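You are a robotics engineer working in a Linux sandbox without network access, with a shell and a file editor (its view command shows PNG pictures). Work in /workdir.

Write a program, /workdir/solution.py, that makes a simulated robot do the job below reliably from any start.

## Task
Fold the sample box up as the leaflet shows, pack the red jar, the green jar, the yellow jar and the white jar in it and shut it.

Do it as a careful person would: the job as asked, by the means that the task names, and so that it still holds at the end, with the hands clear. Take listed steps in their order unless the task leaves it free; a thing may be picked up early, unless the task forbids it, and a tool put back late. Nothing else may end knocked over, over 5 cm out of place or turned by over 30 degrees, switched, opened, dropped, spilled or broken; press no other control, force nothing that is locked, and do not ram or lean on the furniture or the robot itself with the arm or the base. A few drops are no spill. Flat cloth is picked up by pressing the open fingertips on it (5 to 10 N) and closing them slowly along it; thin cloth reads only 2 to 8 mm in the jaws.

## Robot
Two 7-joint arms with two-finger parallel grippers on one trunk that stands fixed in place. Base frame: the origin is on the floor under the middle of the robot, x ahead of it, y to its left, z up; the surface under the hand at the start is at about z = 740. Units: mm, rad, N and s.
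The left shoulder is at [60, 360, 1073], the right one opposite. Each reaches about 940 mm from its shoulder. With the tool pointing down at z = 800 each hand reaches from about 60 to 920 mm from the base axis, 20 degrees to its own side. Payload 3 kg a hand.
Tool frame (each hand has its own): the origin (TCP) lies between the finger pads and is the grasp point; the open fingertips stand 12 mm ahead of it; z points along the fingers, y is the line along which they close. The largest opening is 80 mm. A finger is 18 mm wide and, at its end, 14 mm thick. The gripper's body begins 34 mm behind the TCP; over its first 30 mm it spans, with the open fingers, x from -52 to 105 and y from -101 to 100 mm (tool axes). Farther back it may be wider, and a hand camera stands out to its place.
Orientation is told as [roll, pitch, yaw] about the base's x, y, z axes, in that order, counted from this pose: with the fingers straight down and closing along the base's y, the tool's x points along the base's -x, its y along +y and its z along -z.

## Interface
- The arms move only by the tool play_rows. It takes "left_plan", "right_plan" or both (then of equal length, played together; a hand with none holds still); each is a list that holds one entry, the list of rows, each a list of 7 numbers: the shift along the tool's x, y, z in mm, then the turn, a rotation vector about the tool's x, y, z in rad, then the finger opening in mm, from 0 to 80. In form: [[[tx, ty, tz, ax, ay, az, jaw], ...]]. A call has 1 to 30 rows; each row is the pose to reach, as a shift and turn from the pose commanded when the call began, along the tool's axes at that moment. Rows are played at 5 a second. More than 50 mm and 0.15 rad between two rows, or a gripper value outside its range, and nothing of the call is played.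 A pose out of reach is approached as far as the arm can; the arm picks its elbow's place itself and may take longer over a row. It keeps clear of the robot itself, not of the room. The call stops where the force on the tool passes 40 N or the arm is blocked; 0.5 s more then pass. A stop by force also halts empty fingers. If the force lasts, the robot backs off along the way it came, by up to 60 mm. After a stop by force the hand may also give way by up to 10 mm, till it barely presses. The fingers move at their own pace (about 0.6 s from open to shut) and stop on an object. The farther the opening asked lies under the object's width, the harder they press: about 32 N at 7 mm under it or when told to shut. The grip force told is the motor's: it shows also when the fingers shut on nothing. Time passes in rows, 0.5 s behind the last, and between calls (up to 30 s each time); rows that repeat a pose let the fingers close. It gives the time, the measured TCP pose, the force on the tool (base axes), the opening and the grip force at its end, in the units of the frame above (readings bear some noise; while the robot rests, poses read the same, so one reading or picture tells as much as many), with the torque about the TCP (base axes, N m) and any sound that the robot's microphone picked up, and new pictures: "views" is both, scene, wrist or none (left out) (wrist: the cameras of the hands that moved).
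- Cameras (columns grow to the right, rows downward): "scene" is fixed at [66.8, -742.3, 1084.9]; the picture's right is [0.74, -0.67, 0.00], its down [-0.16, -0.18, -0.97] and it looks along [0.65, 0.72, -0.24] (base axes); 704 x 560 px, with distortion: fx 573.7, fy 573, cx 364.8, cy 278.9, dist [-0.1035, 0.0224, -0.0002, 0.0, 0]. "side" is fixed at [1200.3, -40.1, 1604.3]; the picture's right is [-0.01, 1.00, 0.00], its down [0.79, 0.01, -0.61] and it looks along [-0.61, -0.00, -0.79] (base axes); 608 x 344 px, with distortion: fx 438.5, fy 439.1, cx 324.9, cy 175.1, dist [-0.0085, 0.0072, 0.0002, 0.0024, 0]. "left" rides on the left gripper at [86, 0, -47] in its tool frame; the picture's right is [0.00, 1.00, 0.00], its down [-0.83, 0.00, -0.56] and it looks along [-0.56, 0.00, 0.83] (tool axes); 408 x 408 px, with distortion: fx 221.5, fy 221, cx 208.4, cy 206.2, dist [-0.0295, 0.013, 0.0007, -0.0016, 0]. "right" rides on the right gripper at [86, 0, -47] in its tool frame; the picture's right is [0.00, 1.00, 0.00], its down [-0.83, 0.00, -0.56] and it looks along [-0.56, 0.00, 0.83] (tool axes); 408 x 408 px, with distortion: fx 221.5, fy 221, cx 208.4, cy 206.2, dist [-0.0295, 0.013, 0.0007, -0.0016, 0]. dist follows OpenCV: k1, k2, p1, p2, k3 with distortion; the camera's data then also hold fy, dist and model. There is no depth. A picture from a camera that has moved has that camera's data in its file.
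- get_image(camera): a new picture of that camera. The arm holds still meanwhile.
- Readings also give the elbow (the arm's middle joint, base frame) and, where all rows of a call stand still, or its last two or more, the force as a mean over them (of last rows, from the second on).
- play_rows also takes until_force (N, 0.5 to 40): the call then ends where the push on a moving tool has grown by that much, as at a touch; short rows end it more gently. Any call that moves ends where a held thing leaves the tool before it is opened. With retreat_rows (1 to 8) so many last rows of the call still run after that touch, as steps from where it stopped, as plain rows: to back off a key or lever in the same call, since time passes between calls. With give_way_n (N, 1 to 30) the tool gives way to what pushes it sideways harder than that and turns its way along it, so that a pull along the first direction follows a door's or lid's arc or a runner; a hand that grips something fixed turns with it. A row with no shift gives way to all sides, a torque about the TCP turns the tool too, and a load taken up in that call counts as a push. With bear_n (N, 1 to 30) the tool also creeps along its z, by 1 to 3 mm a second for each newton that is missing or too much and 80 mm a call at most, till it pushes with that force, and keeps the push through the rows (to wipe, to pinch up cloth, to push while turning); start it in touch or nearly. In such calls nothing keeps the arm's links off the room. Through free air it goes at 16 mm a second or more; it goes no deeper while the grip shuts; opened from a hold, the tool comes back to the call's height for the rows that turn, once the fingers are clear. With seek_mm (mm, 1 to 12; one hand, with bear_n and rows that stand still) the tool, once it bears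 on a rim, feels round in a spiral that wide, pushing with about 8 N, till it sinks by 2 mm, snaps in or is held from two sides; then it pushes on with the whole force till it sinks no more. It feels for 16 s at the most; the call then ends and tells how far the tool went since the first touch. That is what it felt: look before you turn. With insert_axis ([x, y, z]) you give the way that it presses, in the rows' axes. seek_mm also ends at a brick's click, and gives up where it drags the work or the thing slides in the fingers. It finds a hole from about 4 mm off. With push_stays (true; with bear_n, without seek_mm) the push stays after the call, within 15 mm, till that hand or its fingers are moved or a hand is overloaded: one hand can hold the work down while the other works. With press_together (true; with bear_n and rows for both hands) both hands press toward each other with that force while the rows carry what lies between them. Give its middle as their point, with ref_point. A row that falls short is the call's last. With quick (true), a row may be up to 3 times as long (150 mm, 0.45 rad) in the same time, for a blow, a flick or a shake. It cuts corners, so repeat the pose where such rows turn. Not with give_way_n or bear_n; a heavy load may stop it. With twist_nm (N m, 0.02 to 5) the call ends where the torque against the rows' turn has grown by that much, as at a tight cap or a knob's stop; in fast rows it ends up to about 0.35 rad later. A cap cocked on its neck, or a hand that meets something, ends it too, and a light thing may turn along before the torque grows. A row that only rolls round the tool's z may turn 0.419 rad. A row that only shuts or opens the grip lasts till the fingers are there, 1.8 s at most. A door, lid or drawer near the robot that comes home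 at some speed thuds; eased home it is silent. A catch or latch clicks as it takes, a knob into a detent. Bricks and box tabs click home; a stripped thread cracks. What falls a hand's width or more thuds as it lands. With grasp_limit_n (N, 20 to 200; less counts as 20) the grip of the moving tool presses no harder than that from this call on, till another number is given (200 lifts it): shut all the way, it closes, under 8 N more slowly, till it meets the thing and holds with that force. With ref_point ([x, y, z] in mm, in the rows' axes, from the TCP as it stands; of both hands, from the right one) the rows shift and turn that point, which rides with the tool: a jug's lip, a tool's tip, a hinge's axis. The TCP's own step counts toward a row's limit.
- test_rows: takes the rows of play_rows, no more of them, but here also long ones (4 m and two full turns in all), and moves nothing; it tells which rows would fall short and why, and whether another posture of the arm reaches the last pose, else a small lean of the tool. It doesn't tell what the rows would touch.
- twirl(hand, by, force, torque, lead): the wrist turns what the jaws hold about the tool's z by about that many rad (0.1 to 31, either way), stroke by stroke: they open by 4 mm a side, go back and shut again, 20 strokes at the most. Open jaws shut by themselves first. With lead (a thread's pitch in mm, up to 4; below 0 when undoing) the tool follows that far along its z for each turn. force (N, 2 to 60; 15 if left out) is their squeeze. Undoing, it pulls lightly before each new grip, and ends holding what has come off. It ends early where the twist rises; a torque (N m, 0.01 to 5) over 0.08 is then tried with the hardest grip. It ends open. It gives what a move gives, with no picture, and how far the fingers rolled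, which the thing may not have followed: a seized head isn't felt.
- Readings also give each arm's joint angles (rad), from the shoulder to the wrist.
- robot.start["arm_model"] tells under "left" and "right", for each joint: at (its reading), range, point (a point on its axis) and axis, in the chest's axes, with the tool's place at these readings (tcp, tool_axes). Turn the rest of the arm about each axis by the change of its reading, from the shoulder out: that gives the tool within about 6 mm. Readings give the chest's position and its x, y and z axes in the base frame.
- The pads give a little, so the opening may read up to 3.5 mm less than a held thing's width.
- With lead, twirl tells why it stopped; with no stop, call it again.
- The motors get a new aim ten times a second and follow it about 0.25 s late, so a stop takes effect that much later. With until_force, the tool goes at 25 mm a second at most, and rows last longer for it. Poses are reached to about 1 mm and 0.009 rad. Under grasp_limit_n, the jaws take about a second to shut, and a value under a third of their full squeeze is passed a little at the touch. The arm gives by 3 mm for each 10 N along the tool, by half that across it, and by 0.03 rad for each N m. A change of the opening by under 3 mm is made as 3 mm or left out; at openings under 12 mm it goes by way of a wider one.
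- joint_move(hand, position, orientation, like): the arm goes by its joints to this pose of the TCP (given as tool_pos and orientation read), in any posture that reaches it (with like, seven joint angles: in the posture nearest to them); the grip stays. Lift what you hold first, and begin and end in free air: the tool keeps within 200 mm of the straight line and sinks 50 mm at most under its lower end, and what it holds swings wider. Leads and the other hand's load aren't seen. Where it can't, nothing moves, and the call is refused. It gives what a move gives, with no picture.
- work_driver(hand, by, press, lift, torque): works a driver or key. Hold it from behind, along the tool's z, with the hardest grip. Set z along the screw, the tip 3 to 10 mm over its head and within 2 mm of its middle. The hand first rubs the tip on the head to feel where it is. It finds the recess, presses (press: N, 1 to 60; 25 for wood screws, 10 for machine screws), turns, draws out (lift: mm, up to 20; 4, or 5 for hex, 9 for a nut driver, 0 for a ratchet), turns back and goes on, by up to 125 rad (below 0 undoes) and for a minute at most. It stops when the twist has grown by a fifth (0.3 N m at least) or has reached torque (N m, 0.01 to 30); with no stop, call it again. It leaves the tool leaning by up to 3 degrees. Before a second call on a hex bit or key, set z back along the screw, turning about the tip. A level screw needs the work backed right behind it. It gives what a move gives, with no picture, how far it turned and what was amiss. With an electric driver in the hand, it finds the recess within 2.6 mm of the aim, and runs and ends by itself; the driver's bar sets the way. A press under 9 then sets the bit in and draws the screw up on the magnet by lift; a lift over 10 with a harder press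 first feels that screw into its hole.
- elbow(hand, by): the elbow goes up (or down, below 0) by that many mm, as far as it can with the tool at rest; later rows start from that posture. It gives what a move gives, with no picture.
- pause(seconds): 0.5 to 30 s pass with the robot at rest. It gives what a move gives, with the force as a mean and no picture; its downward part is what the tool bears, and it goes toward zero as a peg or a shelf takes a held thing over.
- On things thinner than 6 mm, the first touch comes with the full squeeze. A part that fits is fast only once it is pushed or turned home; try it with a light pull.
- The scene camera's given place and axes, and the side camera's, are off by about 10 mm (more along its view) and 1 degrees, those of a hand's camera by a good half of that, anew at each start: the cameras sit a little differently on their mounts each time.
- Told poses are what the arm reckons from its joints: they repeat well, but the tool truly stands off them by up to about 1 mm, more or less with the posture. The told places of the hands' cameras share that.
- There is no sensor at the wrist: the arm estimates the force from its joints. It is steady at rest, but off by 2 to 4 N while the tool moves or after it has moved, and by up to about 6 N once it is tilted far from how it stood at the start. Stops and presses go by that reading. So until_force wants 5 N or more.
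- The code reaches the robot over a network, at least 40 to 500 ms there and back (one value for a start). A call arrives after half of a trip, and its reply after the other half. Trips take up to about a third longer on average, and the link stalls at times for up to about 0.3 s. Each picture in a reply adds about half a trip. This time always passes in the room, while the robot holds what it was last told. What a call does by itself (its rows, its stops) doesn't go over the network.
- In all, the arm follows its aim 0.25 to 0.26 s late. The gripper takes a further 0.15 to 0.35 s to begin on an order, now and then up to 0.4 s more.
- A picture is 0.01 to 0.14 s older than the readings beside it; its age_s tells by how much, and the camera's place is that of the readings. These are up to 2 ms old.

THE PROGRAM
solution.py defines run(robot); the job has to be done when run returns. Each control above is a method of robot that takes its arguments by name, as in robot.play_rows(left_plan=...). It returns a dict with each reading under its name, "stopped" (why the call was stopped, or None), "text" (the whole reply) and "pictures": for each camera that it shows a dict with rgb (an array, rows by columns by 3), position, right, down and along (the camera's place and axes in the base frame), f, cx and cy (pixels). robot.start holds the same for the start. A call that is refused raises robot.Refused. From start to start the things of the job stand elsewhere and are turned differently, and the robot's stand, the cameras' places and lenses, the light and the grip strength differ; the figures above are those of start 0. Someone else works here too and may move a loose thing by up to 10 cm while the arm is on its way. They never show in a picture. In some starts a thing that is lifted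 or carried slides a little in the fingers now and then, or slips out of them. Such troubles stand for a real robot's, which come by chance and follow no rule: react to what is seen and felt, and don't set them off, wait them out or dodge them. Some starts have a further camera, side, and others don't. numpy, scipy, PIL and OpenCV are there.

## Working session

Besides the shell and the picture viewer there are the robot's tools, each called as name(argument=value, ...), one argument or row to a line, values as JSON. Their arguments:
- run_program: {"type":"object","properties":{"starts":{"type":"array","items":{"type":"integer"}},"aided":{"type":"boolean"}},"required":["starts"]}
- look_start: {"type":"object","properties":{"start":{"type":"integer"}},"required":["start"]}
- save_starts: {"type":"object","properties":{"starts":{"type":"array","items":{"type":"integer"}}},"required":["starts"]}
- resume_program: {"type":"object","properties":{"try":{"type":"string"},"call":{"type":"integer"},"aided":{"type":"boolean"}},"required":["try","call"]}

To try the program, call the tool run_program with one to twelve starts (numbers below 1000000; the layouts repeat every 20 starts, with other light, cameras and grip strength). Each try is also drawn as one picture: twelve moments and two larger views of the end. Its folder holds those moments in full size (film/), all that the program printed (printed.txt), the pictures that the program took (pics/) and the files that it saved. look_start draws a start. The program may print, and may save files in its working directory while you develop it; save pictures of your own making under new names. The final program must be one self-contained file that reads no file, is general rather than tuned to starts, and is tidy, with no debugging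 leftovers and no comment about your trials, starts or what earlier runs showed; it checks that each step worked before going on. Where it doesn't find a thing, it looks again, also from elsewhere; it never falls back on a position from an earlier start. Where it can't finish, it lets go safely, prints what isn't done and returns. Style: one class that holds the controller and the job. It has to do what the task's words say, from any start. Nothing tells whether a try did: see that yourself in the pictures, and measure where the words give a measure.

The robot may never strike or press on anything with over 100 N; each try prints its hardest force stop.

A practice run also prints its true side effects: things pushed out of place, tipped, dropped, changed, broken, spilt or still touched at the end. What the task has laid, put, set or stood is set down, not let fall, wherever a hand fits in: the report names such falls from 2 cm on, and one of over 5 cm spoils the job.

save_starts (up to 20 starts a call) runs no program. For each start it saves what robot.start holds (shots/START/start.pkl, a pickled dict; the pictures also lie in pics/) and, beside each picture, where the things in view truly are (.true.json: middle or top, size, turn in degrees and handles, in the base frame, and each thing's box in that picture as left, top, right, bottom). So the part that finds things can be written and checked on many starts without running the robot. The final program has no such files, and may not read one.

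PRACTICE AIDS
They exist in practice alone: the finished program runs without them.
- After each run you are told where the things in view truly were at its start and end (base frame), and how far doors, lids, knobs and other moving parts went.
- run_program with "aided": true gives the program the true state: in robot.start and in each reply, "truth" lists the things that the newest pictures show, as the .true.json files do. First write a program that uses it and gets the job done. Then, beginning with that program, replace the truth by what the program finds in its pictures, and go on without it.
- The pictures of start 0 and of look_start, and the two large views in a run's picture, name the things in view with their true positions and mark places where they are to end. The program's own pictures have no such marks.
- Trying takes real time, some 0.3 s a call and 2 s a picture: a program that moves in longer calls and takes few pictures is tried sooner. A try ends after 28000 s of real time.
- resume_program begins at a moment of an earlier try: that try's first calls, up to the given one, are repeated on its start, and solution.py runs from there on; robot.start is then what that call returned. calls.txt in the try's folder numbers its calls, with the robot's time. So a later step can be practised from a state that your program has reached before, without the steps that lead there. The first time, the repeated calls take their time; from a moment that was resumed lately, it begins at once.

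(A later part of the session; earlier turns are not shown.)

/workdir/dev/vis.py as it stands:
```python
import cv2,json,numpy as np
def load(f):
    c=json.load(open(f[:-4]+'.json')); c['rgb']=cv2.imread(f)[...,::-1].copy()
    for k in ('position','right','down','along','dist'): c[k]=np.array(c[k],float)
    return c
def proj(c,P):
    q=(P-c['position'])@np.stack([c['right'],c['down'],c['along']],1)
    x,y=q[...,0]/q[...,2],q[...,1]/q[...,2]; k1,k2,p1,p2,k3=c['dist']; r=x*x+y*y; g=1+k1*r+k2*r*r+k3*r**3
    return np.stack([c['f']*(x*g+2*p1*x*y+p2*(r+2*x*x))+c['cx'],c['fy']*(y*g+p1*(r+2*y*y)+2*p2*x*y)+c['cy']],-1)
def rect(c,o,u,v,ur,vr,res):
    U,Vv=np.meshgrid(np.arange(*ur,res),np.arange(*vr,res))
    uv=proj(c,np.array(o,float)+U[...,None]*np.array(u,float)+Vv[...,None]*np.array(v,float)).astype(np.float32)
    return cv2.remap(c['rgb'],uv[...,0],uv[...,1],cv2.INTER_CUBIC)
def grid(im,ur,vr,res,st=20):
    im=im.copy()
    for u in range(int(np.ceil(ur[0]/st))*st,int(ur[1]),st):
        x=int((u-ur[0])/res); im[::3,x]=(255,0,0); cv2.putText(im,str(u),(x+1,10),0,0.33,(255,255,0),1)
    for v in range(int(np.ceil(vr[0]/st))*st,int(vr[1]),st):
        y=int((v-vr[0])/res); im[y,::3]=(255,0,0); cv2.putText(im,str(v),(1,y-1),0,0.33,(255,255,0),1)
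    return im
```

```bash
cd /workdir; cat src/z_dev.py; cat dev/x; cat dev/S; cat dev/G; cat /tmp/p.py
```

```text
# ---- development only
import pickle, traceback
SHORT = {'left side':'far side','right side':'near side','left front ear':'far front ear','right front ear':'near front ear','left back ear':'far back ear','right back ear':'near back ear','front wall':'front','inner wall':'inner','back wall':'back','lid':'lid','left lid wing':'far wing','right lid wing':'near wing','lid flap':'flap'}
def ab(n): return ''.join(w[0] for w in n.split()) if ' ' in n else n[:3]
def fm(v,n=1): return '('+','.join(f'{x+0:.{n}f}' for x in v)+')'
class Spy:
    def __init__(s, robot, dev): s.r=robot; s.dev=dev; s.start=robot.start; s.Refused=robot.Refused; s.n=0
    def __getattr__(s, k):
        def f(**kw):
            s.n+=1; r=getattr(s.r,k)(**kw); d=s.dev
            for t in r.get('truth') or []: d.T[t['name']]=t; d.Tn[t['name']]=s.n
            st=r.get('stopped')
            who='<'.join(f.name for f in traceback.extract_stack()[-2:-7:-1] if f.name not in('move','go','<lambda>','run'))
            open('trace.txt','a').write(f"{s.n} {r.get('t')} {k} {who} "+' '.join(f"{h[0].upper()}{fm(d.to_box(np.array(r[h+'_tool_pos'])))}F{fm(np.array(r[h+'_wrist_force'])@turn(Z,d.pose[2]),0)}w{r[h+'_gripper_width']:.0f}q{r[h+'_joint angles'][2]:.1f}" for h in HANDS if h+'_tool_pos' in r)+f" {(st or '')[:90]} {r.get('heard') or ''}\n")
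            if st and 'changed' not in st: d.log('  stop',who,st[:100])
            if r.get('heard'): d.log('  heard',r['heard'])
            return r
        return f
class Dev(BoxPacker):
    def __init__(s, robot):
        s.T={}; s.Tn={}; s.q=None; super().__init__(Spy(robot,s))
    def log(s,*a): open('log.txt','a').write(f"[{s.robot.n} {s.reading.get('t',0):.0f}s] "+' '.join(map(str,a))+'\n')
    def fit(s,*a,**k): s.q=super().fit(*a,**k); return s.q
    def move(s,ways,**k):
        r=super().move(ways,**k)
        for h in ways:
            e=s.measured(h)[0]-s.aim[h][0]
            if np.linalg.norm(e)>8 and traceback.extract_stack()[-2].name!='rise': s.log('  SHORT',h,fm(e,0),traceback.extract_stack()[-3].name,traceback.extract_stack()[-3].lineno)
        return r
    def report(s,tag,creases=()):
        o=f'{tag} q{s.q:.2f} {fm(s.pose,0)}'; b=s.T.get('sample box')
        if b: o+=f" err{fm((s.pose[:2]-b['centre'][:2])@turn(Z,s.pose[2])[:2,:2])}y{(s.pose[2]-b['yaw']+180)%360-180:.1f}"+(f" tilt{b['tilt']}" if b['tilt'] else '')
        for k,v in SHORT.items():
            t=s.T.get('sample box '+k,{}).get('now')
            if v in creases or (t is not None and s.Tn['sample box '+k]>=s.robot.n-1 and abs(t-s.angles[v])>7): o+=f" {ab(v)}={s.angles[v]:.0f}"+(f"/{t:.0f}" if t is not None else '')
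        s.log(o)
        pickle.dump({k:getattr(s,k) for k in KEEP},open(f'state_{s.robot.n:03d}.pkl','wb'))
    def jarlog(s):
        s.log('  jars',*[f"{n[0]}{fm(p-s.T[n+' jar']['centre'][:2],0) if n+' jar' in s.T else fm(p,0)}" for n,p in s.jars.items()])
    def survey(s):
        try: super().survey()
        finally:
            s.report('survey'); e,d=s.free_table(); s.log('  mount',*[fm(m) for m in s.mount.values()],'edge',e,'depth',fm(d[40:230:20],0)); s.jarlog()
    def look(s,*g,**k):
        try: super().look(*g,**k)
        finally: s.report('look',[c for x in g for c in x])
    def slide(s,t): s.log('  slide',fm(t,0)); super().slide(t)
    def set_down(s,p,*a,**k): s.log('  set',s.carried,fm(p,0)); super().set_down(p,*a,**k)
    def pick_up(s,n):
        r=super().pick_up(n); s.jarlog(); return r
    def let_go(s):
        import sys; s.log('  TROUBLE',sys.exc_info()[1]); super().let_go()
    def steps(s):
        for what,act,m,done in list(super().steps())[FIRST:LAST]:
            def a(n,what=what,act=act): s.log('==',what,n or ''); act(n)
            yield what,a,m,done
KEEP=('clicks','mount','table_warmth','bare','pose','angles','jars')
FIRST,LAST,STATE=0,99,None
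def run(robot):
    d=Dev(robot)
    if STATE:
        import base64,zlib
        for k,v in pickle.loads(zlib.decompress(base64.b64decode(STATE))).items(): setattr(d,k,v)
    d.run(); d.log('end')
#!/bin/bash
# x state.pkl < experiment body (function body using s)
cd /workdir; dev/mk 0 0 $1
{ cat <<'F'
def tr(s,tag,*names,cam='scene'):
    s.robot.get_image(camera=cam); r=s.reading
    s.log(tag,*[f"{ab(n)}={s.T.get('sample box '+n,{}).get('now')}" for n in names],*[f"{h[0].upper()}{fm(s.to_box(s.measured(h)[0]))}F{fm(np.array(r[h+'_wrist_force'])@turn(Z,s.pose[2]),0)}w{r[h+'_gripper_width']:.1f}" for h in HANDS])
def experiment(s):
F
sed 's/^/    /'; echo "Dev.run=experiment"; } >> solution.py
python3 -c "import ast;ast.parse(open('solution.py').read())"
#!/usr/bin/env python3
import sys,glob,os,re
runs=sorted(os.listdir('/workdir/runs')); n=sys.argv[1] if len(sys.argv)>1 else runs[-1].split('_')[0]
for d in [r for r in runs if r.startswith(n+'_')]:
    if len(sys.argv)>2 and not any(d.endswith('start'+a) for a in sys.argv[2:]): continue
    out=[]; qs=[]; errs=[]
    for l in open(f'/workdir/runs/{d}/log.txt'):
        m=re.match(r'\[(\d+) (\d+)s\] (.*)',l.rstrip())
        if not m: continue
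        c,t,x=m.groups(); x=x.strip()
        if x.startswith('=='):
            if re.search(r'\d$',x): out.append(f'\n  [{c}] AGAIN {x[3:]}:')
            continue
        if x.startswith(('look','survey')):
            q=float(re.search(r'q([\d.]+)',x).group(1)); qs.append(q); e=re.search(r'err\(([-\d.]+),([-\d.]+)\)y([-\d.]+)(.*)',x)
            if e:
                errs.append([float(v) for v in e.groups()[:3]]); rest=e.group(4).strip()
            else: rest=x.split(')',1)[1].strip()
            if x.startswith('survey'): out.append(x.split(' err')[0][7:])
            if rest: out.append(rest+';')
        elif x.startswith('mount'): out.append('edge'+x.split('edge')[1].split('depth')[0][:4])
        elif x.startswith('jars'): 
            if len(qs)==1 or re.search(r'[(,]-?(\d\d|[6-9])',x): out.append(x)
        elif x.startswith('slide'): out.append('>'+x[6:])
        elif x.startswith('set'): out.append(x.split()[1])
        elif x.startswith('heard'): out.append('*'+x[6:]+'*')
        elif 'held thing' in x and 'close_wall' in x: pass
        elif x=='end': out.append(f'END {c} {t}s')
        else: out.append(f'\n  [{c}] {x[:110]}\n   ')
    import numpy as np
    E=np.array(errs or [[0,0,0]])
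    print(f'## {d} qmin {min(qs or [0])} err {np.median(E,0).round(1)} max {np.abs(E).max(0)}\n   ',' '.join(out))
    p=open(f'/workdir/runs/{d}/printed.txt').read()
    if 'Traceback' in p: print(p[p.index('Traceback'):][-700:])
#!/bin/bash
# G [run number] : logs of the last run
n=${1:-$(ls /workdir/runs | tail -1 | cut -d_ -f1)}
for d in /workdir/runs/${n}_*${2}; do echo "## $(basename $d)"; cat $d/log.txt; grep -A12 Traceback $d/printed.txt; done
import re
def sub(f,a,b,n=1):
    s=open('src/'+f).read(); assert s.count(a)>=1,(f,a); assert n!=1 or s.count(a)==1,(f,a,s.count(a)); open('src/'+f,'w').write(s.replace(a,b))
```

View /workdir/start0/pics/000_scene.png

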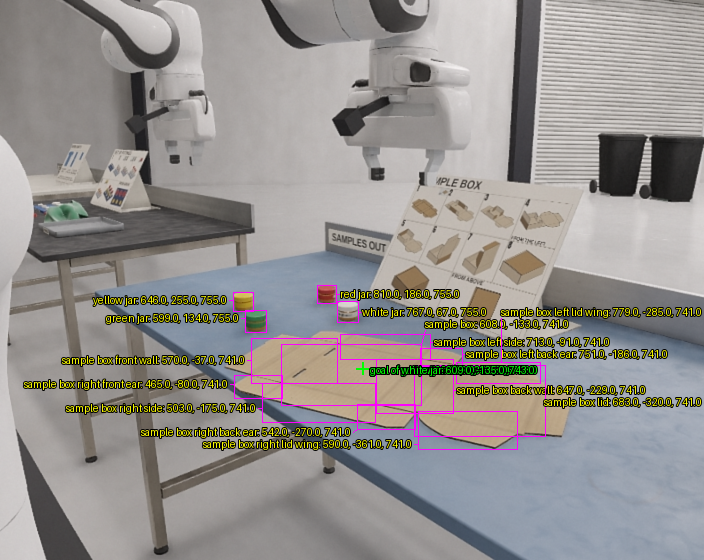

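```bash
cd /workdir; cat dev/off.py; cat dev/lay.py; ls runs | tail -20; dev/S 045 | grep -v SHORT | grep -v '^ *$' | cut -c1-600
```

```text
import sys,glob,json,time,pickle; sys.path.insert(0,'/workdir/dev')
import numpy as np, cv2
from vis import load
np.set_printoptions(precision=2,suppress=True,linewidth=200)
exec(''.join(open('/workdir/src/'+f).read() for f in ('a_head.py','b_arm.py','c_eye.py','d_job.py')))
class R:
    start=pickle.load(open('/workdir/shots/0/start.pkl','rb')); Refused=Exception
def mk(state=None):
    s=BoxPacker(R)
    if state:
        for k,v in pickle.load(open(state,'rb')).items(): setattr(s,k,v)
    return s
def views(s,fs):
    V=[]
    for f in fs:
        p=load(f); v=s.develop(f.split('_')[-1][:-4],p); v['rgb']=p['rgb']; v['f']=f; V.append(v)
    return V
def pics(run,a,b): return [f for f in sorted(glob.glob(f'/workdir/runs/{run}/pics/*.png')) if a<=int(f.split('/')[-1].split('_')[0])<=b and ('left' in f or 'right' in f)]
def sheet(ims,cols=4,out='/tmp/m.png'):
    h=max(a.shape[0] for a in ims); w=max(a.shape[1] for a in ims)
    ims=[np.pad(a,((0,h-a.shape[0]),(0,w-a.shape[1]),(0,0))) for a in ims]
    while len(ims)%cols: ims.append(ims[0]*0)
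    cv2.imwrite(out,np.vstack([np.hstack(ims[i:i+cols]) for i in range(0,len(ims),cols)]))
def masks(v):
    im=v['rgb'][...,::-1].copy(); im[v['table']]=(255,80,0); im[v['card']]=(0,140,255); return im
def overlay(s,v,k=2):
    im=cv2.resize(v['rgb'][...,::-1],None,fx=k,fy=k,interpolation=cv2.INTER_CUBIC)
    for n,p in s.shape(s.pose,s.angles).items():
        px,ah=s.project(v,p[1,0])
        for q in px[ah]: cv2.circle(im,tuple(int(x) for x in np.round((q+.5)*k-.5)),1,(0,0,255),-1)
    return im
import json,glob,numpy as np,cv2,sys,pickle
sys.path.insert(0,'/workdir/dev')
from vis import *
def truth(n):
    T={}
    for f in glob.glob(f'/workdir/shots/{n}/pics/*.true.json'):
        t=json.load(open(f))
        for x in (t if isinstance(t,list) else t.get('things',[])): T[x['name']]=x
    return T
HALF=[(0,-189),(31,-189),(31,-192),(64,-192),(64,-189),(81,-189),(83,-133),(87,-131),(128,-131),(138,-113),(138,-73),(140,-73),(140,73),(138,73),(138,113),(128,131),(87,131),(83,135),(95,143),(110,160),(122,182),(128,184),(128,250),(83,265),(83,272),(80,273),(68,316.5),(0,316.5)]
OUT=np.array(HALF+[(-x,y) for x,y in HALF[::-1]],float)
if __name__=='__main__':
    tiles=[]
    for n in range(20):
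        T=truth(n); res=4.5
        ims=[]
        acc=None
        for cam in ('scene','side','right','left'):
            f=f'/workdir/shots/{n}/pics/000_{cam}.png'
            try: c=load(f)
            except Exception: continue
            U,Vv=np.meshgrid(np.arange(700,-700,-res),np.arange(1200,100,-res)); P=np.stack([Vv,U,0*U+740],-1)
            uv=proj(c,P).astype(np.float32); q=(P-c['position']); ok=(q@c['along']>0.55*np.linalg.norm(q,axis=-1))
            im=cv2.remap(c['rgb'],uv[...,0],uv[...,1],cv2.INTER_LINEAR).astype(float)
            b=(im[...,2]>im[...,0]*1.2+5)&ok
            acc=b if acc is None else acc|b
        im=np.full(acc.shape+(3,),255,np.uint8); im[acc]=(255,210,170)
        px=lambda p:(int((700-p[1])/res),int((1200-p[0])/res))
        b=T['sample box']; a=np.radians(b['yaw']); R=np.array([[np.cos(a),-np.sin(a)],[np.sin(a),np.cos(a)]])
        cv2.fillPoly(im,[np.array([px(p) for p in OUT@R.T+b['centre'][:2]])],(90,150,200))
        s=''
        for j,col in (('red',(0,0,255)),('green',(0,160,0)),('yellow',(0,200,230)),('white',(90,90,90))):
            if j+' jar' in T: cv2.circle(im,px(T[j+' jar']['centre']),4,col,-1)
        if 'box leaflet' in T:
            l=T['box leaflet']; a=np.radians(l['yaw']); R2=np.array([[np.cos(a),-np.sin(a)],[np.sin(a),np.cos(a)]])
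            cv2.polylines(im,[np.array([px(p) for p in np.array([[1,1],[1,-1],[-1,-1],[-1,1]])*np.array(l['size'][:2])/2@R2.T+l['centre'][:2]])],True,(0,0,0),1)
        cv2.circle(im,px((60,360)),int(790/res),(0,0,255),1); cv2.circle(im,px((60,-360)),int(790/res),(0,150,0),1); cv2.circle(im,px((60,-360)),int(300/res),(0,150,0),1)
        cv2.putText(im,f"{n}: {b['centre'][0]:.0f},{b['centre'][1]:.0f} y{b['yaw']%360:.0f}",(3,14),0,0.5,(0,0,0),1); cv2.rectangle(im,(0,0),im.shape[1::-1],(0,0,0))
        tiles.append(im)
    cv2.imwrite('/tmp/m.png',np.vstack([np.hstack(tiles[i:i+5]) for i in range(0,20,5)]))
039_start10
039_start15
039_start4
040_start10
040_start2
041_start10
041_start2
041_start4
042_start10
043_start10
044_start4
045_start0
045_start1
045_start10
045_start3
045_start4
045_start5
045_start7
046_start7
047_start7
## 045_start0 qmin 0.91 err [-0.   0.7 -0.4] max [1.  1.5 0.8]
    q0.98 (608,-134,202) edge 452 jars r(-0,-2) g(1,-2) y(-2,-1) >(567,-134,180) >(567,-137,180) ns=31/31; fs=34/35; fs=78/78; ns=75/75; fs=74/75 ns=71/72 fbe=84/85 nbe=86/86; fs=74/75 ns=71/73 ffe=87/86 nfe=85/86; *click, click* inn=90/99; >(567,-82,180) inn=90/98; inn=90/98 fw=92/93; inn=90/98 nw=89/89; inn=90/98 fla=70/72; red inn=90/98; green inn=90/98; jars w(-348,-144) r(2,-2) g(0,-2) y(0,-0) yellow inn=90/98; white inn=90/98; bac=85/88 lid=90/92; 
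  [438] AGAIN shut the lid 1: bac=85/88 lid=90/92; 
  [468] AGAIN shut the lid 2: bac=85/88 lid=90/92; 
  [498] AGAIN shut the lid 3: bac=86/88 lid=90/92; END 528 1133s
## 045_start1 qmin 0.89 err [0.4 0.2 0. ] max [1.  0.9 0.5]
    q0.97 (571,-195,170) edge 400 jars r(1,-1) g(0,-0) y(2,-0) w(0,-1) >(520,-195,180) ns=31/33; >(501,-196,180) fs=35/35; fs=79/79; ns=75/76; fs=76/76 ns=71/72 fbe=87/87 nbe=87/86; fs=74/75 ns=70/73 ffe=88/86 nfe=91/86; 
    *click, click* 
    inn=90/99; >(510,-131,180) inn=90/98; inn=90/98 fw=93/93; inn=90/98 nw=88/89; >(520,-123,180) fla=70/73; red green yellow white bac=86/88 lid=91/91; END 446 884s
## 045_start10 qmin 0.75 err [-2.2 -1.2  0. ] max [3.3 2.1 0.9]
    q0.90 (581,-128,192) edge 449 jars r(0,2) g(1,1) y(-1,1) w(1,1) >(565,-128,180) ns=31/32; >(553,-131,180) fs=26/24; fs=76/77; ns=79/79; fs=72/73 ns=73/76 fbe=86/88 nbe=87/87; fs=73/74 ns=76/77 ffe=83/85 nfe=85/84; 
    *click, click* 
    inn=90/100; >(565,-84,180) inn=90/98; inn=90/98 fw=90/90; inn=90/98 nw=91/91; inn=90/98 fla=2/2; 
  [319] AGAIN fold the flap 1: inn=90/98 fla=76/77; red inn=90/98; jars y(3,-1) w(8,-3) r(3,-3) g(2,-2) green inn=90/98; yellow inn=90/98; jars r(5,-4) g(6,-4) y(4,-3) w(1,-1) white inn=90/98; bac=85/87 lid=89/89; 
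  [464] AGAIN shut the lid 1: bac=85/88 lid=89/91; 
  [494] AGAIN shut the lid 2: bac=85/88 lid=90/91; 
  [524] AGAIN shut the lid 3: bac=86/88 lid=89/91; END 554 1136s
## 045_start3 qmin 0.89 err [-0.7  0.2  0.6] max [1.2 1.1 1. ]
    q0.97 (497,-64,164) edge 348 jars r(-2,1) g(-2,0) y(-3,-1) w(-3,1) >(518,-83,180) 
  [22] stop slide<slide<make_room stopped in row 5 (right hand): the force on the tool passed its limit at 40 N (the 
  [22] TROUBLE a hand ran into something
    ns=0/-0; 
  [29] AGAIN lift the near side 1: 
    white >(506,-264,180) white ns=34/34; >(453,-254,180) fs=33/34; fs=79/79; >(520,-246,180) ns=78/78; fs=75/76 ns=75/75 fbe=84/87 nbe=87/86; fs=76/76 ns=74/75 ffe=89/85 nfe=88/86; 
    *click, click* inn=90/99; >(520,-123,180) inn=90/98; inn=90/98 fw=92/92; inn=90/98 nw=91/92; inn=90/98 fla=71/73; jars g(-2,-1) y(-1,-1) w(-376,-481) r(1,-1) red inn=90/98; jars y(-1,-0) w(-376,-481) r(0,-1) g(1,1) green inn=90/98; jars w(-376,-481) r(0,-1) g(-1,-2) y(1,1) yellow inn=90/98; 
    white inn=90/98; bac=86/88 lid=90/91; END 506 984s
## 045_start4 qmin 0.95 err [ 0.4  0.5 -0.2] max [1.  0.8 0.9]
    q0.95 (493,-123,188) edge 348 jars r(-1,-1) g(0,-3) y(0,-4) w(0,-2) >(520,-124,180) 
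  [20] stop slide<slide<make_room stopped in row 2 (left hand): the force on the tool passed its limit at 40 N (the r
  [20] TROUBLE a hand ran into something
    ns=0/0; 
  [27] AGAIN lift the near side 1: >(520,-124,180) 
  [34] stop slide<slide<make_room stopped in row 4 (left hand): the force on the tool passed its limit at 40 N (the r
  [34] TROUBLE a hand ran into something
    ns=0/0; 
  [41] AGAIN lift the near side 2: >(520,-124,180) ns=36/33; >(481,-124,180) fs=29/28; fs=77/78; >(520,-126,180) 
  [151] stop slide<slide<make_room stopped in row 3 (left hand): the force on the tool passed its limit at 40 N (the r
  [151] TROUBLE a hand ran into something
    ns=35/33; 
  [158] AGAIN stand the near side up 1: >(520,-126,180) ns=80/80; fs=74/75 ns=77/77 fbe=85/85 nbe=87/88; fs=74/76 ns=77/78 ffe=83/85 nfe=80/87; 
    fs=87/88 ns=89/89 fro=83/90 inn=83/109; fs=87/88 ns=88/88 fro=82/90 inn=77/108; 
  [289] AGAIN lock the tabs 1: fs=87/88 ns=88/88 fro=81/90 inn=77/108; 
  [301] AGAIN lock the tabs 2: fs=87/88 ns=88/88 fro=81/90 inn=77/107; 
  [313] AGAIN lock the tabs 3: fs=87/88 ns=88/88 fro=82/90 inn=77/107; END 325 589s
## 045_start5 qmin 0.85 err [ 1.1  2.1 -0.5] max [1.4 2.4 0.6]
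    q0.92 (589,-46,177) edge 352 jars r(0,-2) g(0,-3) y(3,-3) w(2,-3) >(520,-181,180) >(490,-181,180) >(458,-182,180) >(432,-184,180) 
  [71] TROUBLE a panel's edge was not felt
    ns=0/0; 
  [79] AGAIN lift the near side 1: 
  [92] TROUBLE a panel's edge was not felt
    ns=0/0; 
  [100] AGAIN lift the near side 2: 
  [113] TROUBLE a panel's edge was not felt
    ns=0/0; 
  [121] AGAIN lift the near side 3: 
  [134] TROUBLE a panel's edge was not felt
    ns=0/0; END 142 197s
## 045_start7 qmin 0.88 err [ 0.2 -0.7  0.1] max [0.6 0.8 0.7]
    q0.99 (680,-230,164) edge 448 jars r(-0,-1) g(-0,-0) y(0,-6) w(-1,-2) jars g(-0,-0) y(1,0) w(-1,0) r(-1,-0) red jars y(1,0) w(-1,0) r(0,0) g(-0,-0) green jars y(1,0) r(1,0) g(0,0) w(0,0) white >(563,-185,180) ns=32/29; fs=35/35; fs=78/79; ns=79/78; fs=75/75 ns=75/75 fbe=84/87 nbe=86/88; 
    fs=75/75 ns=57/75 ffe=1/0 nfe=8/-0; 
  [205] AGAIN fold the front ears in 1: 
    fs=74/75 ns=52/75 ffe=1/0 nfe=12/-0; 
  [228] AGAIN fold the front ears in 2: 
    fs=75/75 ns=57/75 ffe=1/0 nfe=9/-0; 
  [251] AGAIN fold the front ears in 3: 
    fs=75/75 ns=57/75 ffe=1/0 nfe=10/-0; END 275 602s
```

```bash
cd /workdir; python3 dev/lay.py; sed -n 1,60p dev/arm.py; cat dev/feas.py | head -40
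```

```text
import numpy as np
from scipy.spatial.transform import Rotation as Rot
DH=[(0,0,0),(0,0,-90),(0,316,90),(82.5,0,90),(-82.5,384,-90),(0,0,90),(88,0,90)]
LO=np.array([-2.86,-1.73,-2.86,-3.037,-2.86,0.017,-2.86]); HI=np.array([2.86,1.73,2.86,-0.105,2.86,3.717,2.86])
def panda(h,q):
    q=np.array(q,float); s=-1 if h=='left' else 1
    return np.array([s*q[0],q[1],s*q[2],-q[3],s*q[4],np.pi-q[5],s*q[6]+np.pi/4])
def told(h,p):
    s=-1 if h=='left' else 1
    return np.array([s*p[0],p[1],s*p[2],-p[3],s*p[4],np.pi-p[5],s*(p[6]-np.pi/4)])
def fk(h,p):
    T=np.eye(4); T[:3,3]=(60,360 if h=='left' else -360,1073); out=[]
    for (a,d,al),t in zip(DH,p):
        ca,sa,c,s=np.cos(np.radians(al)),np.sin(np.radians(al)),np.cos(t),np.sin(t)
        T=T@np.array([[c,-s,0,a],[s*ca,c*ca,-sa,-d*sa],[s*sa,c*sa,ca,d*ca],[0,0,0,1]]); out.append(T)
    E=np.eye(4); E[:3,:3]=Rot.from_euler('z',135,degrees=True).as_matrix(); E[2,3]=207
    out.append(T@E); return out
SPH={0:[(0,0,-120,62),(0,0,-200,70),(0,0,-290,85),(0,-30,0,55),(0,-75,0,55)],1:[(0,0,30,55),(0,0,75,55),(0,-120,0,57),(0,-170,0,57)],
 2:[(0,0,-60,52),(0,0,-100,58),(80,60,0,52),(80,20,0,52)],3:[(0,0,20,52),(0,0,60,52),(-80,95,0,56),(-80,60,0,52)],
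 4:[(0,30,0,50),(0,82,0,48),(0,0,-220,55),(0,52,-180,42),(0,80,-140,30),(0,85,-110,30),(0,90,-80,32),(0,92,-50,36)],
 5:[(0,0,0,48),(45,0,0,48),(88,35,0,45),(88,0,0,45),(88,-20,0,45)],6:[(0,0,75,45),(35,35,82,28),(48,48,85,24)],
 7:[(0,y,z,27) for y in(-75,-38,0,38,75) for z in(-60,-78)]+[(-35,0,-65,22),(88,0,-60,22),(50,0,-85,14),(0,0,0,14),(0,0,-20,24)]}
def spheres(h,p):
    F=fk(h,p); o=[]
    for k,L in SPH.items():
        L=np.array(L,float); o.append(np.c_[L[:,:3]@F[k][:3,:3].T+F[k][:3,3],L[:,3],np.full(len(L),k+1)])
    return np.vstack(o)
def gap(pl,pr):
    a,b=spheres('left',pl),spheres('right',pr)
    D=np.linalg.norm(a[:,None,:3]-b[None,:,:3],axis=-1)-a[:,None,3]-b[None,:,3]; i,j=np.unravel_index(D.argmin(),D.shape)
    return D[i,j],int(a[i,4]),int(b[j,4])
def ik(h,P,R,p0,bias=0.0,it=60):
    p=np.array(p0,float)
    for i in range(it):
        F=fk(h,p); T=F[-1]; e=np.r_[(P-T[:3,3])/300,Rot.from_matrix(R@T[:3,:3].T).as_rotvec()]
        J=np.array([np.r_[np.cross(f[:3,2],T[:3,3]-f[:3,3])/300,f[:3,2]] for f in F[:7]]).T
        Ji=J.T@np.linalg.inv(J@J.T+1e-3*np.eye(6)); n=np.linalg.norm(e)
        dq=Ji@(e*min(1,0.3/max(n,1e-9)))
        if bias: dq+=(np.eye(7)-Ji@J)@(np.array([0,0,-p[2],0,0,0,0])*bias)*(i<it-10)
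        p=np.clip(p+dq,LO,HI)
        if n<1e-4 and not bias: break
    return p,np.linalg.norm(e[:3])*300
def ik6(h,P,R,q3,p0,it=40):
    p=np.array(p0,float); p[2]=q3; idx=[0,1,3,4,5,6]
    for i in range(it):
        F=fk(h,p); T=F[-1]; e=np.r_[(P-T[:3,3])/300,Rot.from_matrix(R@T[:3,:3].T).as_rotvec()]
        n=np.linalg.norm(e)
        if n<1e-4: break
        J=np.array([np.r_[np.cross(F[k][:3,2],T[:3,3]-F[k][:3,3])/300,F[k][:3,2]] for k in idx]).T
        p[idx]+=J.T@np.linalg.solve(J@J.T+2e-3*np.eye(6),e*min(1,0.5/n)); p=np.clip(p,LO,HI)
    return p,n*300
if __name__=='__main__':
    import sys
    np.set_printoptions(precision=2,suppress=True,linewidth=200)
    for r in np.loadtxt(sys.argv[1]):
        pl,pr=panda('left',r[1:8]),panda('right',r[8:15])
        print(int(r[0]),'L',pl,fk('left',pl)[-1][:3,3].round(),'R',pr,fk('right',pr)[-1][:3,3].round(),'%.0f %d %d'%gap(pl,pr))
import sys; sys.path.insert(0,'/workdir/dev')
import arm
from lib import *
from multiprocessing import Pool
RR=rz(90)@D; RL=rz(-90)@D
def w(B,P,R):
    bR=rz(B[2]); return V(B[0],B[1],740)+bR@(V(*P)-R@V(0,0,12)),bR@R
ST={
 'far':[(((0,-60,3),lean(0,-14)@RL),((x,55,z),lean(0,12)@RR)) for x,z in((-162,1),(-130,45))],
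 'near':[(((0,-60,3),lean(0,-14)@RL),((x,55,z),lean(0,12)@RR)) for x,z in((162,1),(130,45))]+[(((0,-165,3),lean(0,-12)@RL),((150,0,20),lean(0,12)@RR))],
 'bear':[(((0,-165,3),lean(0,-12)@RL),((s*x,y,z),lean(s*lx,ly)@D)) for s in(1,-1) for x,y,z,lx,ly in((112,112,8,17,8),(55,45,20,0,16),(112,112,80,17,8))],
 'fear':[(((s*x,-y,z),lean(s*lx,-ly)@D),((0,170,3),lean(0,12)@RR)) for s in(1,-1) for x,y,z,lx,ly in((112,112,8,17,8),(55,45,20,0,16),(112,112,80,17,8))],
 'front':[((P,D),((86.5,40,32),lean(0,30)@RR)) for P in((48,-214,1),(0,-62,61),(0,-73,25))],
 'fwing':[(((0,152,3),lean(0,-18)@RL),(P,R)) for P,R in(((-150,243,1),lean(0,20)@RR),((-60,243,17),lean(0,20)@RR),((0,340,1),D),((0,255,30),lean(0,20)@RR))],
 'nwing':[(((0,152,3),lean(0,-18)@RL),(P,R)) for P,R in(((150,243,1),lean(0,20)@RR),((120,243,80),lean(0,20)@RR),((60,243,17),lean(0,20)@RR))],
 'close':[(((0,-70,56),RH),(P,R)) for P,R in(((0,280,22),rx(-20)@D),((0,120,190),rx(55)@D),((0,310,70),lean(0,48)@D),((0,80,175),lean(0,55)@D),((0,45,65),lean(0,60)@D),((0,38,44),lean(0,9)@D))],
}
def margin(q): return min((q-LO).min(),(HI-q).min())
def ev(a):
    st,B=a; g=1e9; ml=mr=9
    for L,R in ST[st]:
        ql,el=solve('left',*w(B,*L)); qr,er=solve('right',*w(B,*R))
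        ml=min(ml,margin(ql) if el<1 else -1); mr=min(mr,margin(qr) if er<1 else -1)
        if ql[3]>-0.75: ml=min(ml,0)
        if qr[3]>-0.75: mr=min(mr,0)
        g=min(g,arm.gap(ql,qr)[0])
    return '%4.0f%s%s'%(g,'L' if ml<0.03 else 'l' if ml<0.12 else ' ','R' if mr<0.03 else 'r' if mr<0.12 else ' ')
if __name__=='__main__':
    Y=(50,0,-50,-100,-150,-200,-250,-300); X=(400,440,480,520,560,600)
    with Pool(2) as p:
        for a in range(0,len(ST),2):
            S=list(ST)[a:a+2]; print(S,Y)
            for x in X: print(x,' | '.join(''.join(p.map(ev,[(s,(x,y,180)) for y in Y])) for s in S))
```

View /tmp/m.png

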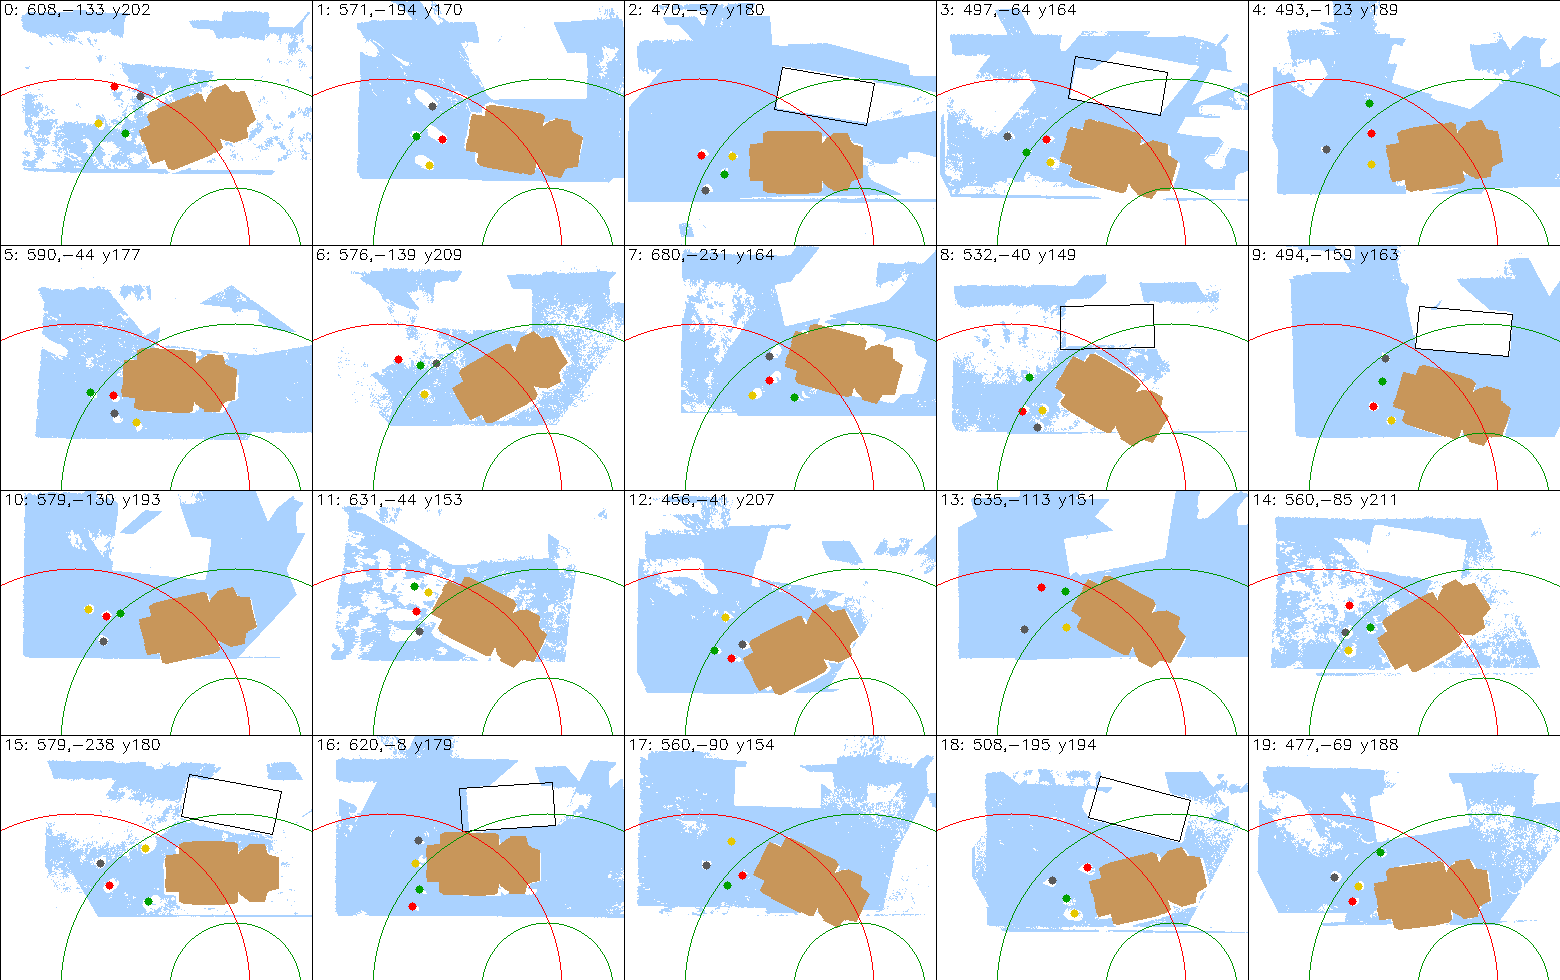

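```bash
cd /workdir; time python3 dev/feas.py
```

```text
['far', 'near'] (50, 0, -50, -100, -150, -200, -250, -300)
400   17    59l   56    51    49    50    52    55   |   81    10l   -0    17    43 r  56 R  65 r  71 r
440   63L   63    58    53    50    49    51    53   |   57L   26    12l   20    41    53 r  59 r  59 R
480   68    64    60    54    51    50    50    51   |   70l   42l   27    28    40    50    57    58 r
520   71    65    61    56    52    50    49    50   |   81l   60    44    39    44    53    56    60  
560   73    67    62    57    53    51    50    50   |   81    77    61    53    53    57    63    64  
600   74    68    64    59    54    52    50    49   |   81    81    78    69    65    66    70    74  
['bear', 'fear'] (50, 0, -50, -100, -150, -200, -250, -300)
400  103   103 R  78 r  86 R 103 R 103 R 103 R 103 R |   70l   71L   74    71    70    70    70    70  
440  103   103 r  79lr  93 R 103 R 103 r 103 r 103 r |   70l   70l   71    75    73    71    71    71  
480  103l   89lr  92 r 102 R 103 R 103   103   103 R |   77l   72l   70    70    72    74    75    74  
520  103l  103   103 r 103 r 103 R 103 R 103 r 103   |   83l   76    71    70    70    71    72    73L 
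560  103   103   103   103   103   103   103   103   |   88    80    75    72    70    70L   70L   71L 
600  103   103   103   103   103   103   103   103   |   92    84    78    74    72L   70L   70L   70L 
['front', 'fwing'] (50, 0, -50, -100, -150, -200, -250, -300)
400   21l   21    21    21    21    21    21 r  21 r |   47    47    47    47    47    47    45    81L 
440   21    21    21    21    21    21    21    21   |   47    47    47    47    47    47    49L  149L 
480   21    21    21    21    21    21    21    21   |   45    46    47    47    47    47    79L  180L 
520   21    21    21    21    21    21    21    21   |   45    45    45    47    47    48L   95L  107L 
560   21    21    21    21    21    21    21    21   |   46    45    45    45    46    84L  116L  149L 
600   21    21    21    21    21    21    21    21L  |   47    46    45    45    59L  172L  284L  179L 
['nwing', 'close'] (50, 0, -50, -100, -150, -200, -250, -300)
400   42 R  46 r  48 r  49 r  49 r  49 r  48 r  87L  |   39    39    39    39    39    39    39    39  
440   40 r  45 R  45    46 r  46 R  46 r  47L  149L  |   39    39    39    39    39    39    39    39  
480   41    46    45 r  45 r  45 r  45    73L  180L  |   39    39    39    39    39    39    39    39  
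520   44    49    47    46    46    46L   83L  101L  |   39    39    39    39    39    39    39    39  
560   48    52    51    49    48    72L  101L  139L  |   39    39    39    39    39    39    39    39  
600   53    53    53    53    58L  160L  284L  173L  |   39    39    39    39    39    39    39    39  
real	0m12.595s
user	0m22.350s
sys	0m0.122s
```

```bash
cd /workdir; grep -n "fold_ears" runs/045_start7/trace.txt | sed -n 16,45p | cut -c1-220
```

```text
176:176 367.2 pause wait<fold_ears<a L(-2.1,-157.9,16.8)F(1,-1,22)w80q0.3 R(54.3,51.7,33.5)F(-1,-0,1)w0q0.3  
177:177 369.6 play_rows fold_ears L(-2.1,-157.9,16.8)F(2,-2,22)w80q0.3 R(58.1,104.6,28.0)F(-2,-1,-0)w0q0.5  
178:178 370.7 play_rows fold_ears L(-2.1,-157.9,16.8)F(1,-1,21)w80q0.3 R(59.2,104.1,97.9)F(0,-1,-1)w0q0.5  
183:183 378.9 play_rows hold<fold_ears L(1.3,-130.7,152.2)F(-0,1,-1)w80q0.3 R(-1.0,164.1,41.7)F(-1,-1,-1)w80q0.4  
184:184 None get_image photos<check_unmoved<hold<fold_ears   
185:185 380.4 play_rows hold<fold_ears L(1.4,-130.8,152.2)F(0,1,-1)w80q0.3 R(-0.1,164.2,19.9)F(-2,-2,-0)w80q0.4  
186:186 382.7 play_rows hold<fold_ears L(1.3,-130.7,152.1)F(-0,1,-1)w80q0.3 R(-0.6,164.0,16.7)F(-2,-1,0)w80q0.4 stopped in row 8 (right hand): the force on the tool changed by as much as was asked; the  
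187:187 384.3 play_rows hold<fold_ears L(1.3,-130.7,152.1)F(-0,0,-1)w80q0.3 R(-0.6,164.0,16.6)F(-2,-1,2)w80q0.4  
188:188 386.0 play_rows hold<fold_ears L(1.7,-130.9,152.5)F(0,0,-1)w80q0.3 R(-0.7,164.0,16.2)F(5,-2,22)w80q0.3  
189:189 388.9 play_rows fold_ears L(-100.2,-110.1,104.1)F(-2,1,-0)w6q0.2 R(-0.7,164.0,16.2)F(5,-2,22)w80q0.3  
190:190 390.3 play_rows fold_ears L(-99.5,-111.8,78.7)F(-1,1,0)w0q0.2 R(-0.7,164.0,16.2)F(5,-2,22)w80q0.3  
191:191 395.4 play_rows fold_ears L(-27.7,-70.0,88.8)F(-2,1,-0)w0q0.3 R(-0.8,164.0,16.2)F(4,-2,22)w80q0.3  
192:192 402.1 pause wait<fold_ears<a L(-27.7,-70.1,88.8)F(-2,1,-0)w0q0.3 R(-0.9,164.0,16.2)F(4,-2,22)w80q0.3  
193:193 404.4 play_rows fold_ears L(-42.5,-120.6,83.7)F(-2,1,-0)w0q0.3 R(-1.0,164.0,16.2)F(4,-2,22)w80q0.3  
194:194 406.3 play_rows fold_ears L(-39.0,-122.0,153.1)F(-3,1,-0)w0q0.3 R(-1.0,164.0,16.2)F(4,-2,22)w80q0.3  
195:195 408.0 play_rows fold_ears L(132.4,-159.3,142.6)F(0,-0,1)w0q-0.1 R(-1.1,164.0,16.2)F(5,-2,22)w80q0.3  
196:196 410.0 play_rows fold_ears L(128.5,-157.1,67.1)F(1,-0,1)w0q-0.2 R(-1.1,164.0,16.2)F(5,-2,22)w80q0.3  
197:197 415.5 play_rows fold_ears L(80.2,-91.6,83.9)F(-2,1,-0)w0q0.6 R(-1.4,164.3,16.1)F(5,-2,22)w80q0.3  
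198:198 422.2 pause wait<fold_ears<a L(80.3,-91.6,83.9)F(-2,1,0)w0q0.6 R(-1.5,164.3,16.1)F(5,-2,22)w80q0.3  
199:199 424.3 play_rows fold_ears L(72.7,-144.1,78.0)F(-1,1,-0)w0q0.5 R(-1.5,164.3,16.1)F(4,-2,22)w80q0.3  
200:200 425.5 play_rows fold_ears L(77.0,-146.1,146.9)F(-1,3,-1)w0q0.7 R(-1.5,164.3,16.1)F(4,-2,21)w80q0.3  
206:206 435.0 play_rows hold<fold_ears L(-0.5,-129.5,152.6)F(-0,0,-0)w80q0.4 R(-0.3,163.6,42.7)F(0,-1,1)w80q0.4  
207:207 None get_image photos<check_unmoved<hold<fold_ears   
208:208 436.5 play_rows hold<fold_ears L(-0.6,-129.6,152.6)F(0,-2,0)w80q0.4 R(0.3,163.3,20.9)F(-0,-1,-1)w80q0.4  
209:209 438.8 play_rows hold<fold_ears L(-0.7,-129.5,152.5)F(-0,-1,0)w80q0.4 R(0.1,163.7,16.8)F(-1,-1,-1)w80q0.4 stopped in row 8 (right hand): the force on the tool changed by as much as was asked; the  
210:210 440.4 play_rows hold<fold_ears L(-0.6,-129.5,152.6)F(-0,-1,0)w80q0.4 R(-0.0,163.7,16.5)F(-1,-2,2)w80q0.4  
211:211 442.1 play_rows hold<fold_ears L(-0.2,-129.6,152.9)F(-0,-1,0)w80q0.4 R(0.2,163.7,16.1)F(6,-2,21)w80q0.4  
212:212 445.0 play_rows fold_ears L(-100.1,-110.1,105.0)F(-3,1,1)w6q0.2 R(0.1,163.7,16.1)F(6,-2,21)w80q0.4  
213:213 446.7 play_rows fold_ears L(-99.9,-110.8,82.9)F(-2,-0,1)w0q0.2 R(0.1,163.7,16.1)F(6,-2,21)w80q0.4  
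214:214 451.4 play_rows fold_ears L(-26.7,-70.8,92.6)F(-1,0,1)w0q0.3 R(-0.0,163.7,16.1)F(6,-3,22)w80q0.4  
```

```bash
cd /workdir; ls runs/041_start2 | head -20; for r in 041_start2 043_start10 044_start4; do echo "## $r"; grep -n "close_wall\|lock_tabs\|experiment" runs/$r/trace.txt | tail -22 | cut -c1-170; done
```

```text
calls.txt
film
film.png
log.txt
pics
printed.txt
solution.py
state_015.pkl
state_033.pkl
state_064.pkl
state_076.pkl
state_107.pkl
state_125.pkl
state_138.pkl
state_151.pkl
state_163.pkl
state_181.pkl
state_204.pkl
state_215.pkl
state_238.pkl
## 041_start2
281:281 466.7 play_rows hold<lock_tabs L(-0.0,-73.7,93.6)F(1,-0,-1)w70q0.5 R(-3.2,241.4,151.7)F(2,-0,1)w80q-0.3  
282:282 None get_image photos<check_unmoved<hold<lock_tabs<a   
283:283 467.8 play_rows hold<lock_tabs L(-0.2,-73.8,72.2)F(2,3,1)w70q0.5 R(-3.4,241.6,151.6)F(1,-0,1)w80q-0.3  
284:284 469.5 play_rows hold<lock_tabs L(-0.0,-73.7,69.6)F(3,3,0)w70q0.5 R(-3.4,241.7,151.6)F(2,-0,1)w80q-0.3 stopped in row 6 (left hand): the force on the tool changed 
285:285 470.9 play_rows hold<lock_tabs L(-0.1,-73.7,69.5)F(3,2,2)w70q0.5 R(-3.4,241.7,151.6)F(2,-0,1)w80q-0.3  
286:286 472.4 play_rows hold<lock_tabs L(-0.1,-73.0,69.1)F(6,2,10)w70q0.5 R(-3.2,241.7,151.7)F(2,-0,1)w80q-0.3  
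287:287 474.0 pause wait<lock_tabs<a<succeeds L(-0.1,-73.0,69.1)F(6,3,10)w70q0.5 R(-3.2,241.7,151.7)F(2,-0,1)w80q-0.3  
## 043_start10
1:1 388.0 play_rows grip<experiment L(-0.7,-69.6,31.0)F(0,2,1)w14q0.2 R(87.0,48.1,42.2)F(1,-3,-0)w3q0.7  
2:2 390.0 play_rows experiment L(-1.2,-69.1,27.2)F(-1,3,7)w15q0.2 R(87.1,48.0,41.8)F(1,-4,-1)w3q0.7  
3:3 None get_image tr<experiment<<module><_run_code   
4:4 391.9 play_rows grip<experiment L(-1.5,-70.9,26.9)F(-1,1,6)w10q0.2 R(87.2,48.4,42.0)F(1,-2,-0)w3q0.7  
5:5 None get_image tr<experiment<<module><_run_code   
6:6 393.8 play_rows experiment L(-1.5,-70.8,26.4)F(-0,-1,9)w10q0.2 R(87.2,48.5,41.9)F(0,-1,-1)w3q0.7  
7:7 None get_image tr<experiment<<module><_run_code   
8:8 395.7 play_rows experiment L(-1.6,-70.6,25.4)F(-1,-1,9)w10q0.2 R(87.2,48.5,42.0)F(1,-1,-1)w3q0.7  
9:9 None get_image tr<experiment<<module><_run_code   
10:10 397.5 play_rows experiment L(-1.7,-70.6,24.9)F(-1,0,10)w10q0.2 R(87.3,48.5,42.0)F(1,-1,-0)w3q0.7  click, click
11:11 None get_image tr<experiment<<module><_run_code   
12:12 400.0 play_rows grip<experiment L(-1.6,-70.7,24.9)F(-1,-0,1)w30q0.2 R(87.3,48.4,42.2)F(1,-1,1)w3q0.7  
13:13 None get_image tr<experiment<<module><_run_code   
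14:14 401.6 play_rows experiment L(-0.7,-70.7,101.0)F(-0,0,0)w30q0.2 R(87.4,48.3,42.2)F(0,1,0)w3q0.7  
15:15 None get_image tr<experiment<<module><_run_code   
## 044_start4
53:53 93.6 play_rows experiment<<module> L(0.0,-158.2,19.4)F(1,3,-1)w0q0.3 R(0.2,151.8,18.5)F(0,-0,2)w0q0.1  
54:54 95.6 play_rows experiment<<module> L(-0.1,-158.4,16.7)F(-0,4,2)w0q0.3 R(0.1,151.5,15.6)F(0,-0,3)w0q0.1  
55:55 97.3 play_rows experiment<<module> L(-0.1,-158.3,16.5)F(-0,-0,9)w0q0.3 R(0.0,151.6,15.4)F(2,-0,9)w0q0.1  
56:56 100.3 play_rows experiment<<module> L(22.0,-160.8,16.3)F(-3,0,9)w0q0.3 R(21.4,148.5,15.3)F(-1,3,8)w0q0.1  
57:57 101.4 play_rows rise<experiment L(24.2,-161.0,28.6)F(0,0,-2)w0q0.4 R(23.2,147.9,28.0)F(1,1,-0)w0q0.1  
58:58 None get_image box<experiment<<module><_run_code   
59:59 None get_image box<experiment<<module><_run_code   
60:60 103.1 play_rows experiment<<module> L(-0.8,-157.9,40.4)F(-0,2,-1)w0q0.4 R(-0.2,151.6,41.3)F(-0,0,-1)w0q0.1  
61:61 104.4 play_rows experiment<<module> L(-0.0,-158.0,18.7)F(1,1,-1)w0q0.3 R(0.7,151.4,19.4)F(0,3,-0)w0q0.1  
62:62 106.3 play_rows experiment<<module> L(-0.2,-157.8,16.4)F(-1,2,2)w0q0.3 R(-0.2,151.1,16.0)F(0,2,0)w0q0.1  
63:63 108.1 play_rows experiment<<module> L(-0.2,-157.8,16.3)F(0,1,8)w0q0.3 R(-0.2,151.1,15.6)F(3,1,8)w0q0.1  
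64:64 109.8 play_rows experiment<<module> L(-23.2,-153.2,16.5)F(5,-0,8)w0q0.3 R(-23.4,155.8,15.5)F(4,1,8)w0q0.1  
65:65 111.0 play_rows rise<experiment L(-23.3,-153.0,28.0)F(0,2,-1)w0q0.4 R(-23.4,156.2,29.2)F(0,2,-0)w0q0.1  
66:66 None get_image box<experiment<<module><_run_code   
67:67 None get_image box<experiment<<module><_run_code   
68:68 112.6 play_rows experiment<<module> L(-0.4,-158.0,41.2)F(1,2,-2)w0q0.4 R(-0.1,151.8,39.6)F(0,2,-1)w0q0.1  
69:69 113.9 play_rows experiment<<module> L(-0.5,-157.7,19.2)F(2,1,-1)w0q0.4 R(-0.5,152.0,17.9)F(1,0,2)w0q0.1  
70:70 115.8 play_rows experiment<<module> L(-0.5,-158.0,16.7)F(-0,3,1)w0q0.3 R(-0.4,152.1,15.7)F(1,-0,1)w0q0.1  
71:71 117.6 play_rows experiment<<module> L(-0.5,-157.9,16.5)F(1,1,8)w0q0.3 R(-0.4,151.9,15.4)F(3,0,9)w0q0.1  
72:72 119.5 play_rows experiment<<module> L(21.0,-161.0,16.4)F(-3,2,9)w0q0.3 R(21.9,147.7,15.3)F(-2,2,8)w0q0.1  
73:73 120.7 play_rows rise<experiment L(23.7,-161.2,27.4)F(2,2,-1)w0q0.3 R(24.5,147.0,27.6)F(-1,2,-1)w0q0.1  
74:74 None get_image box<experiment<<module><_run_code   
```

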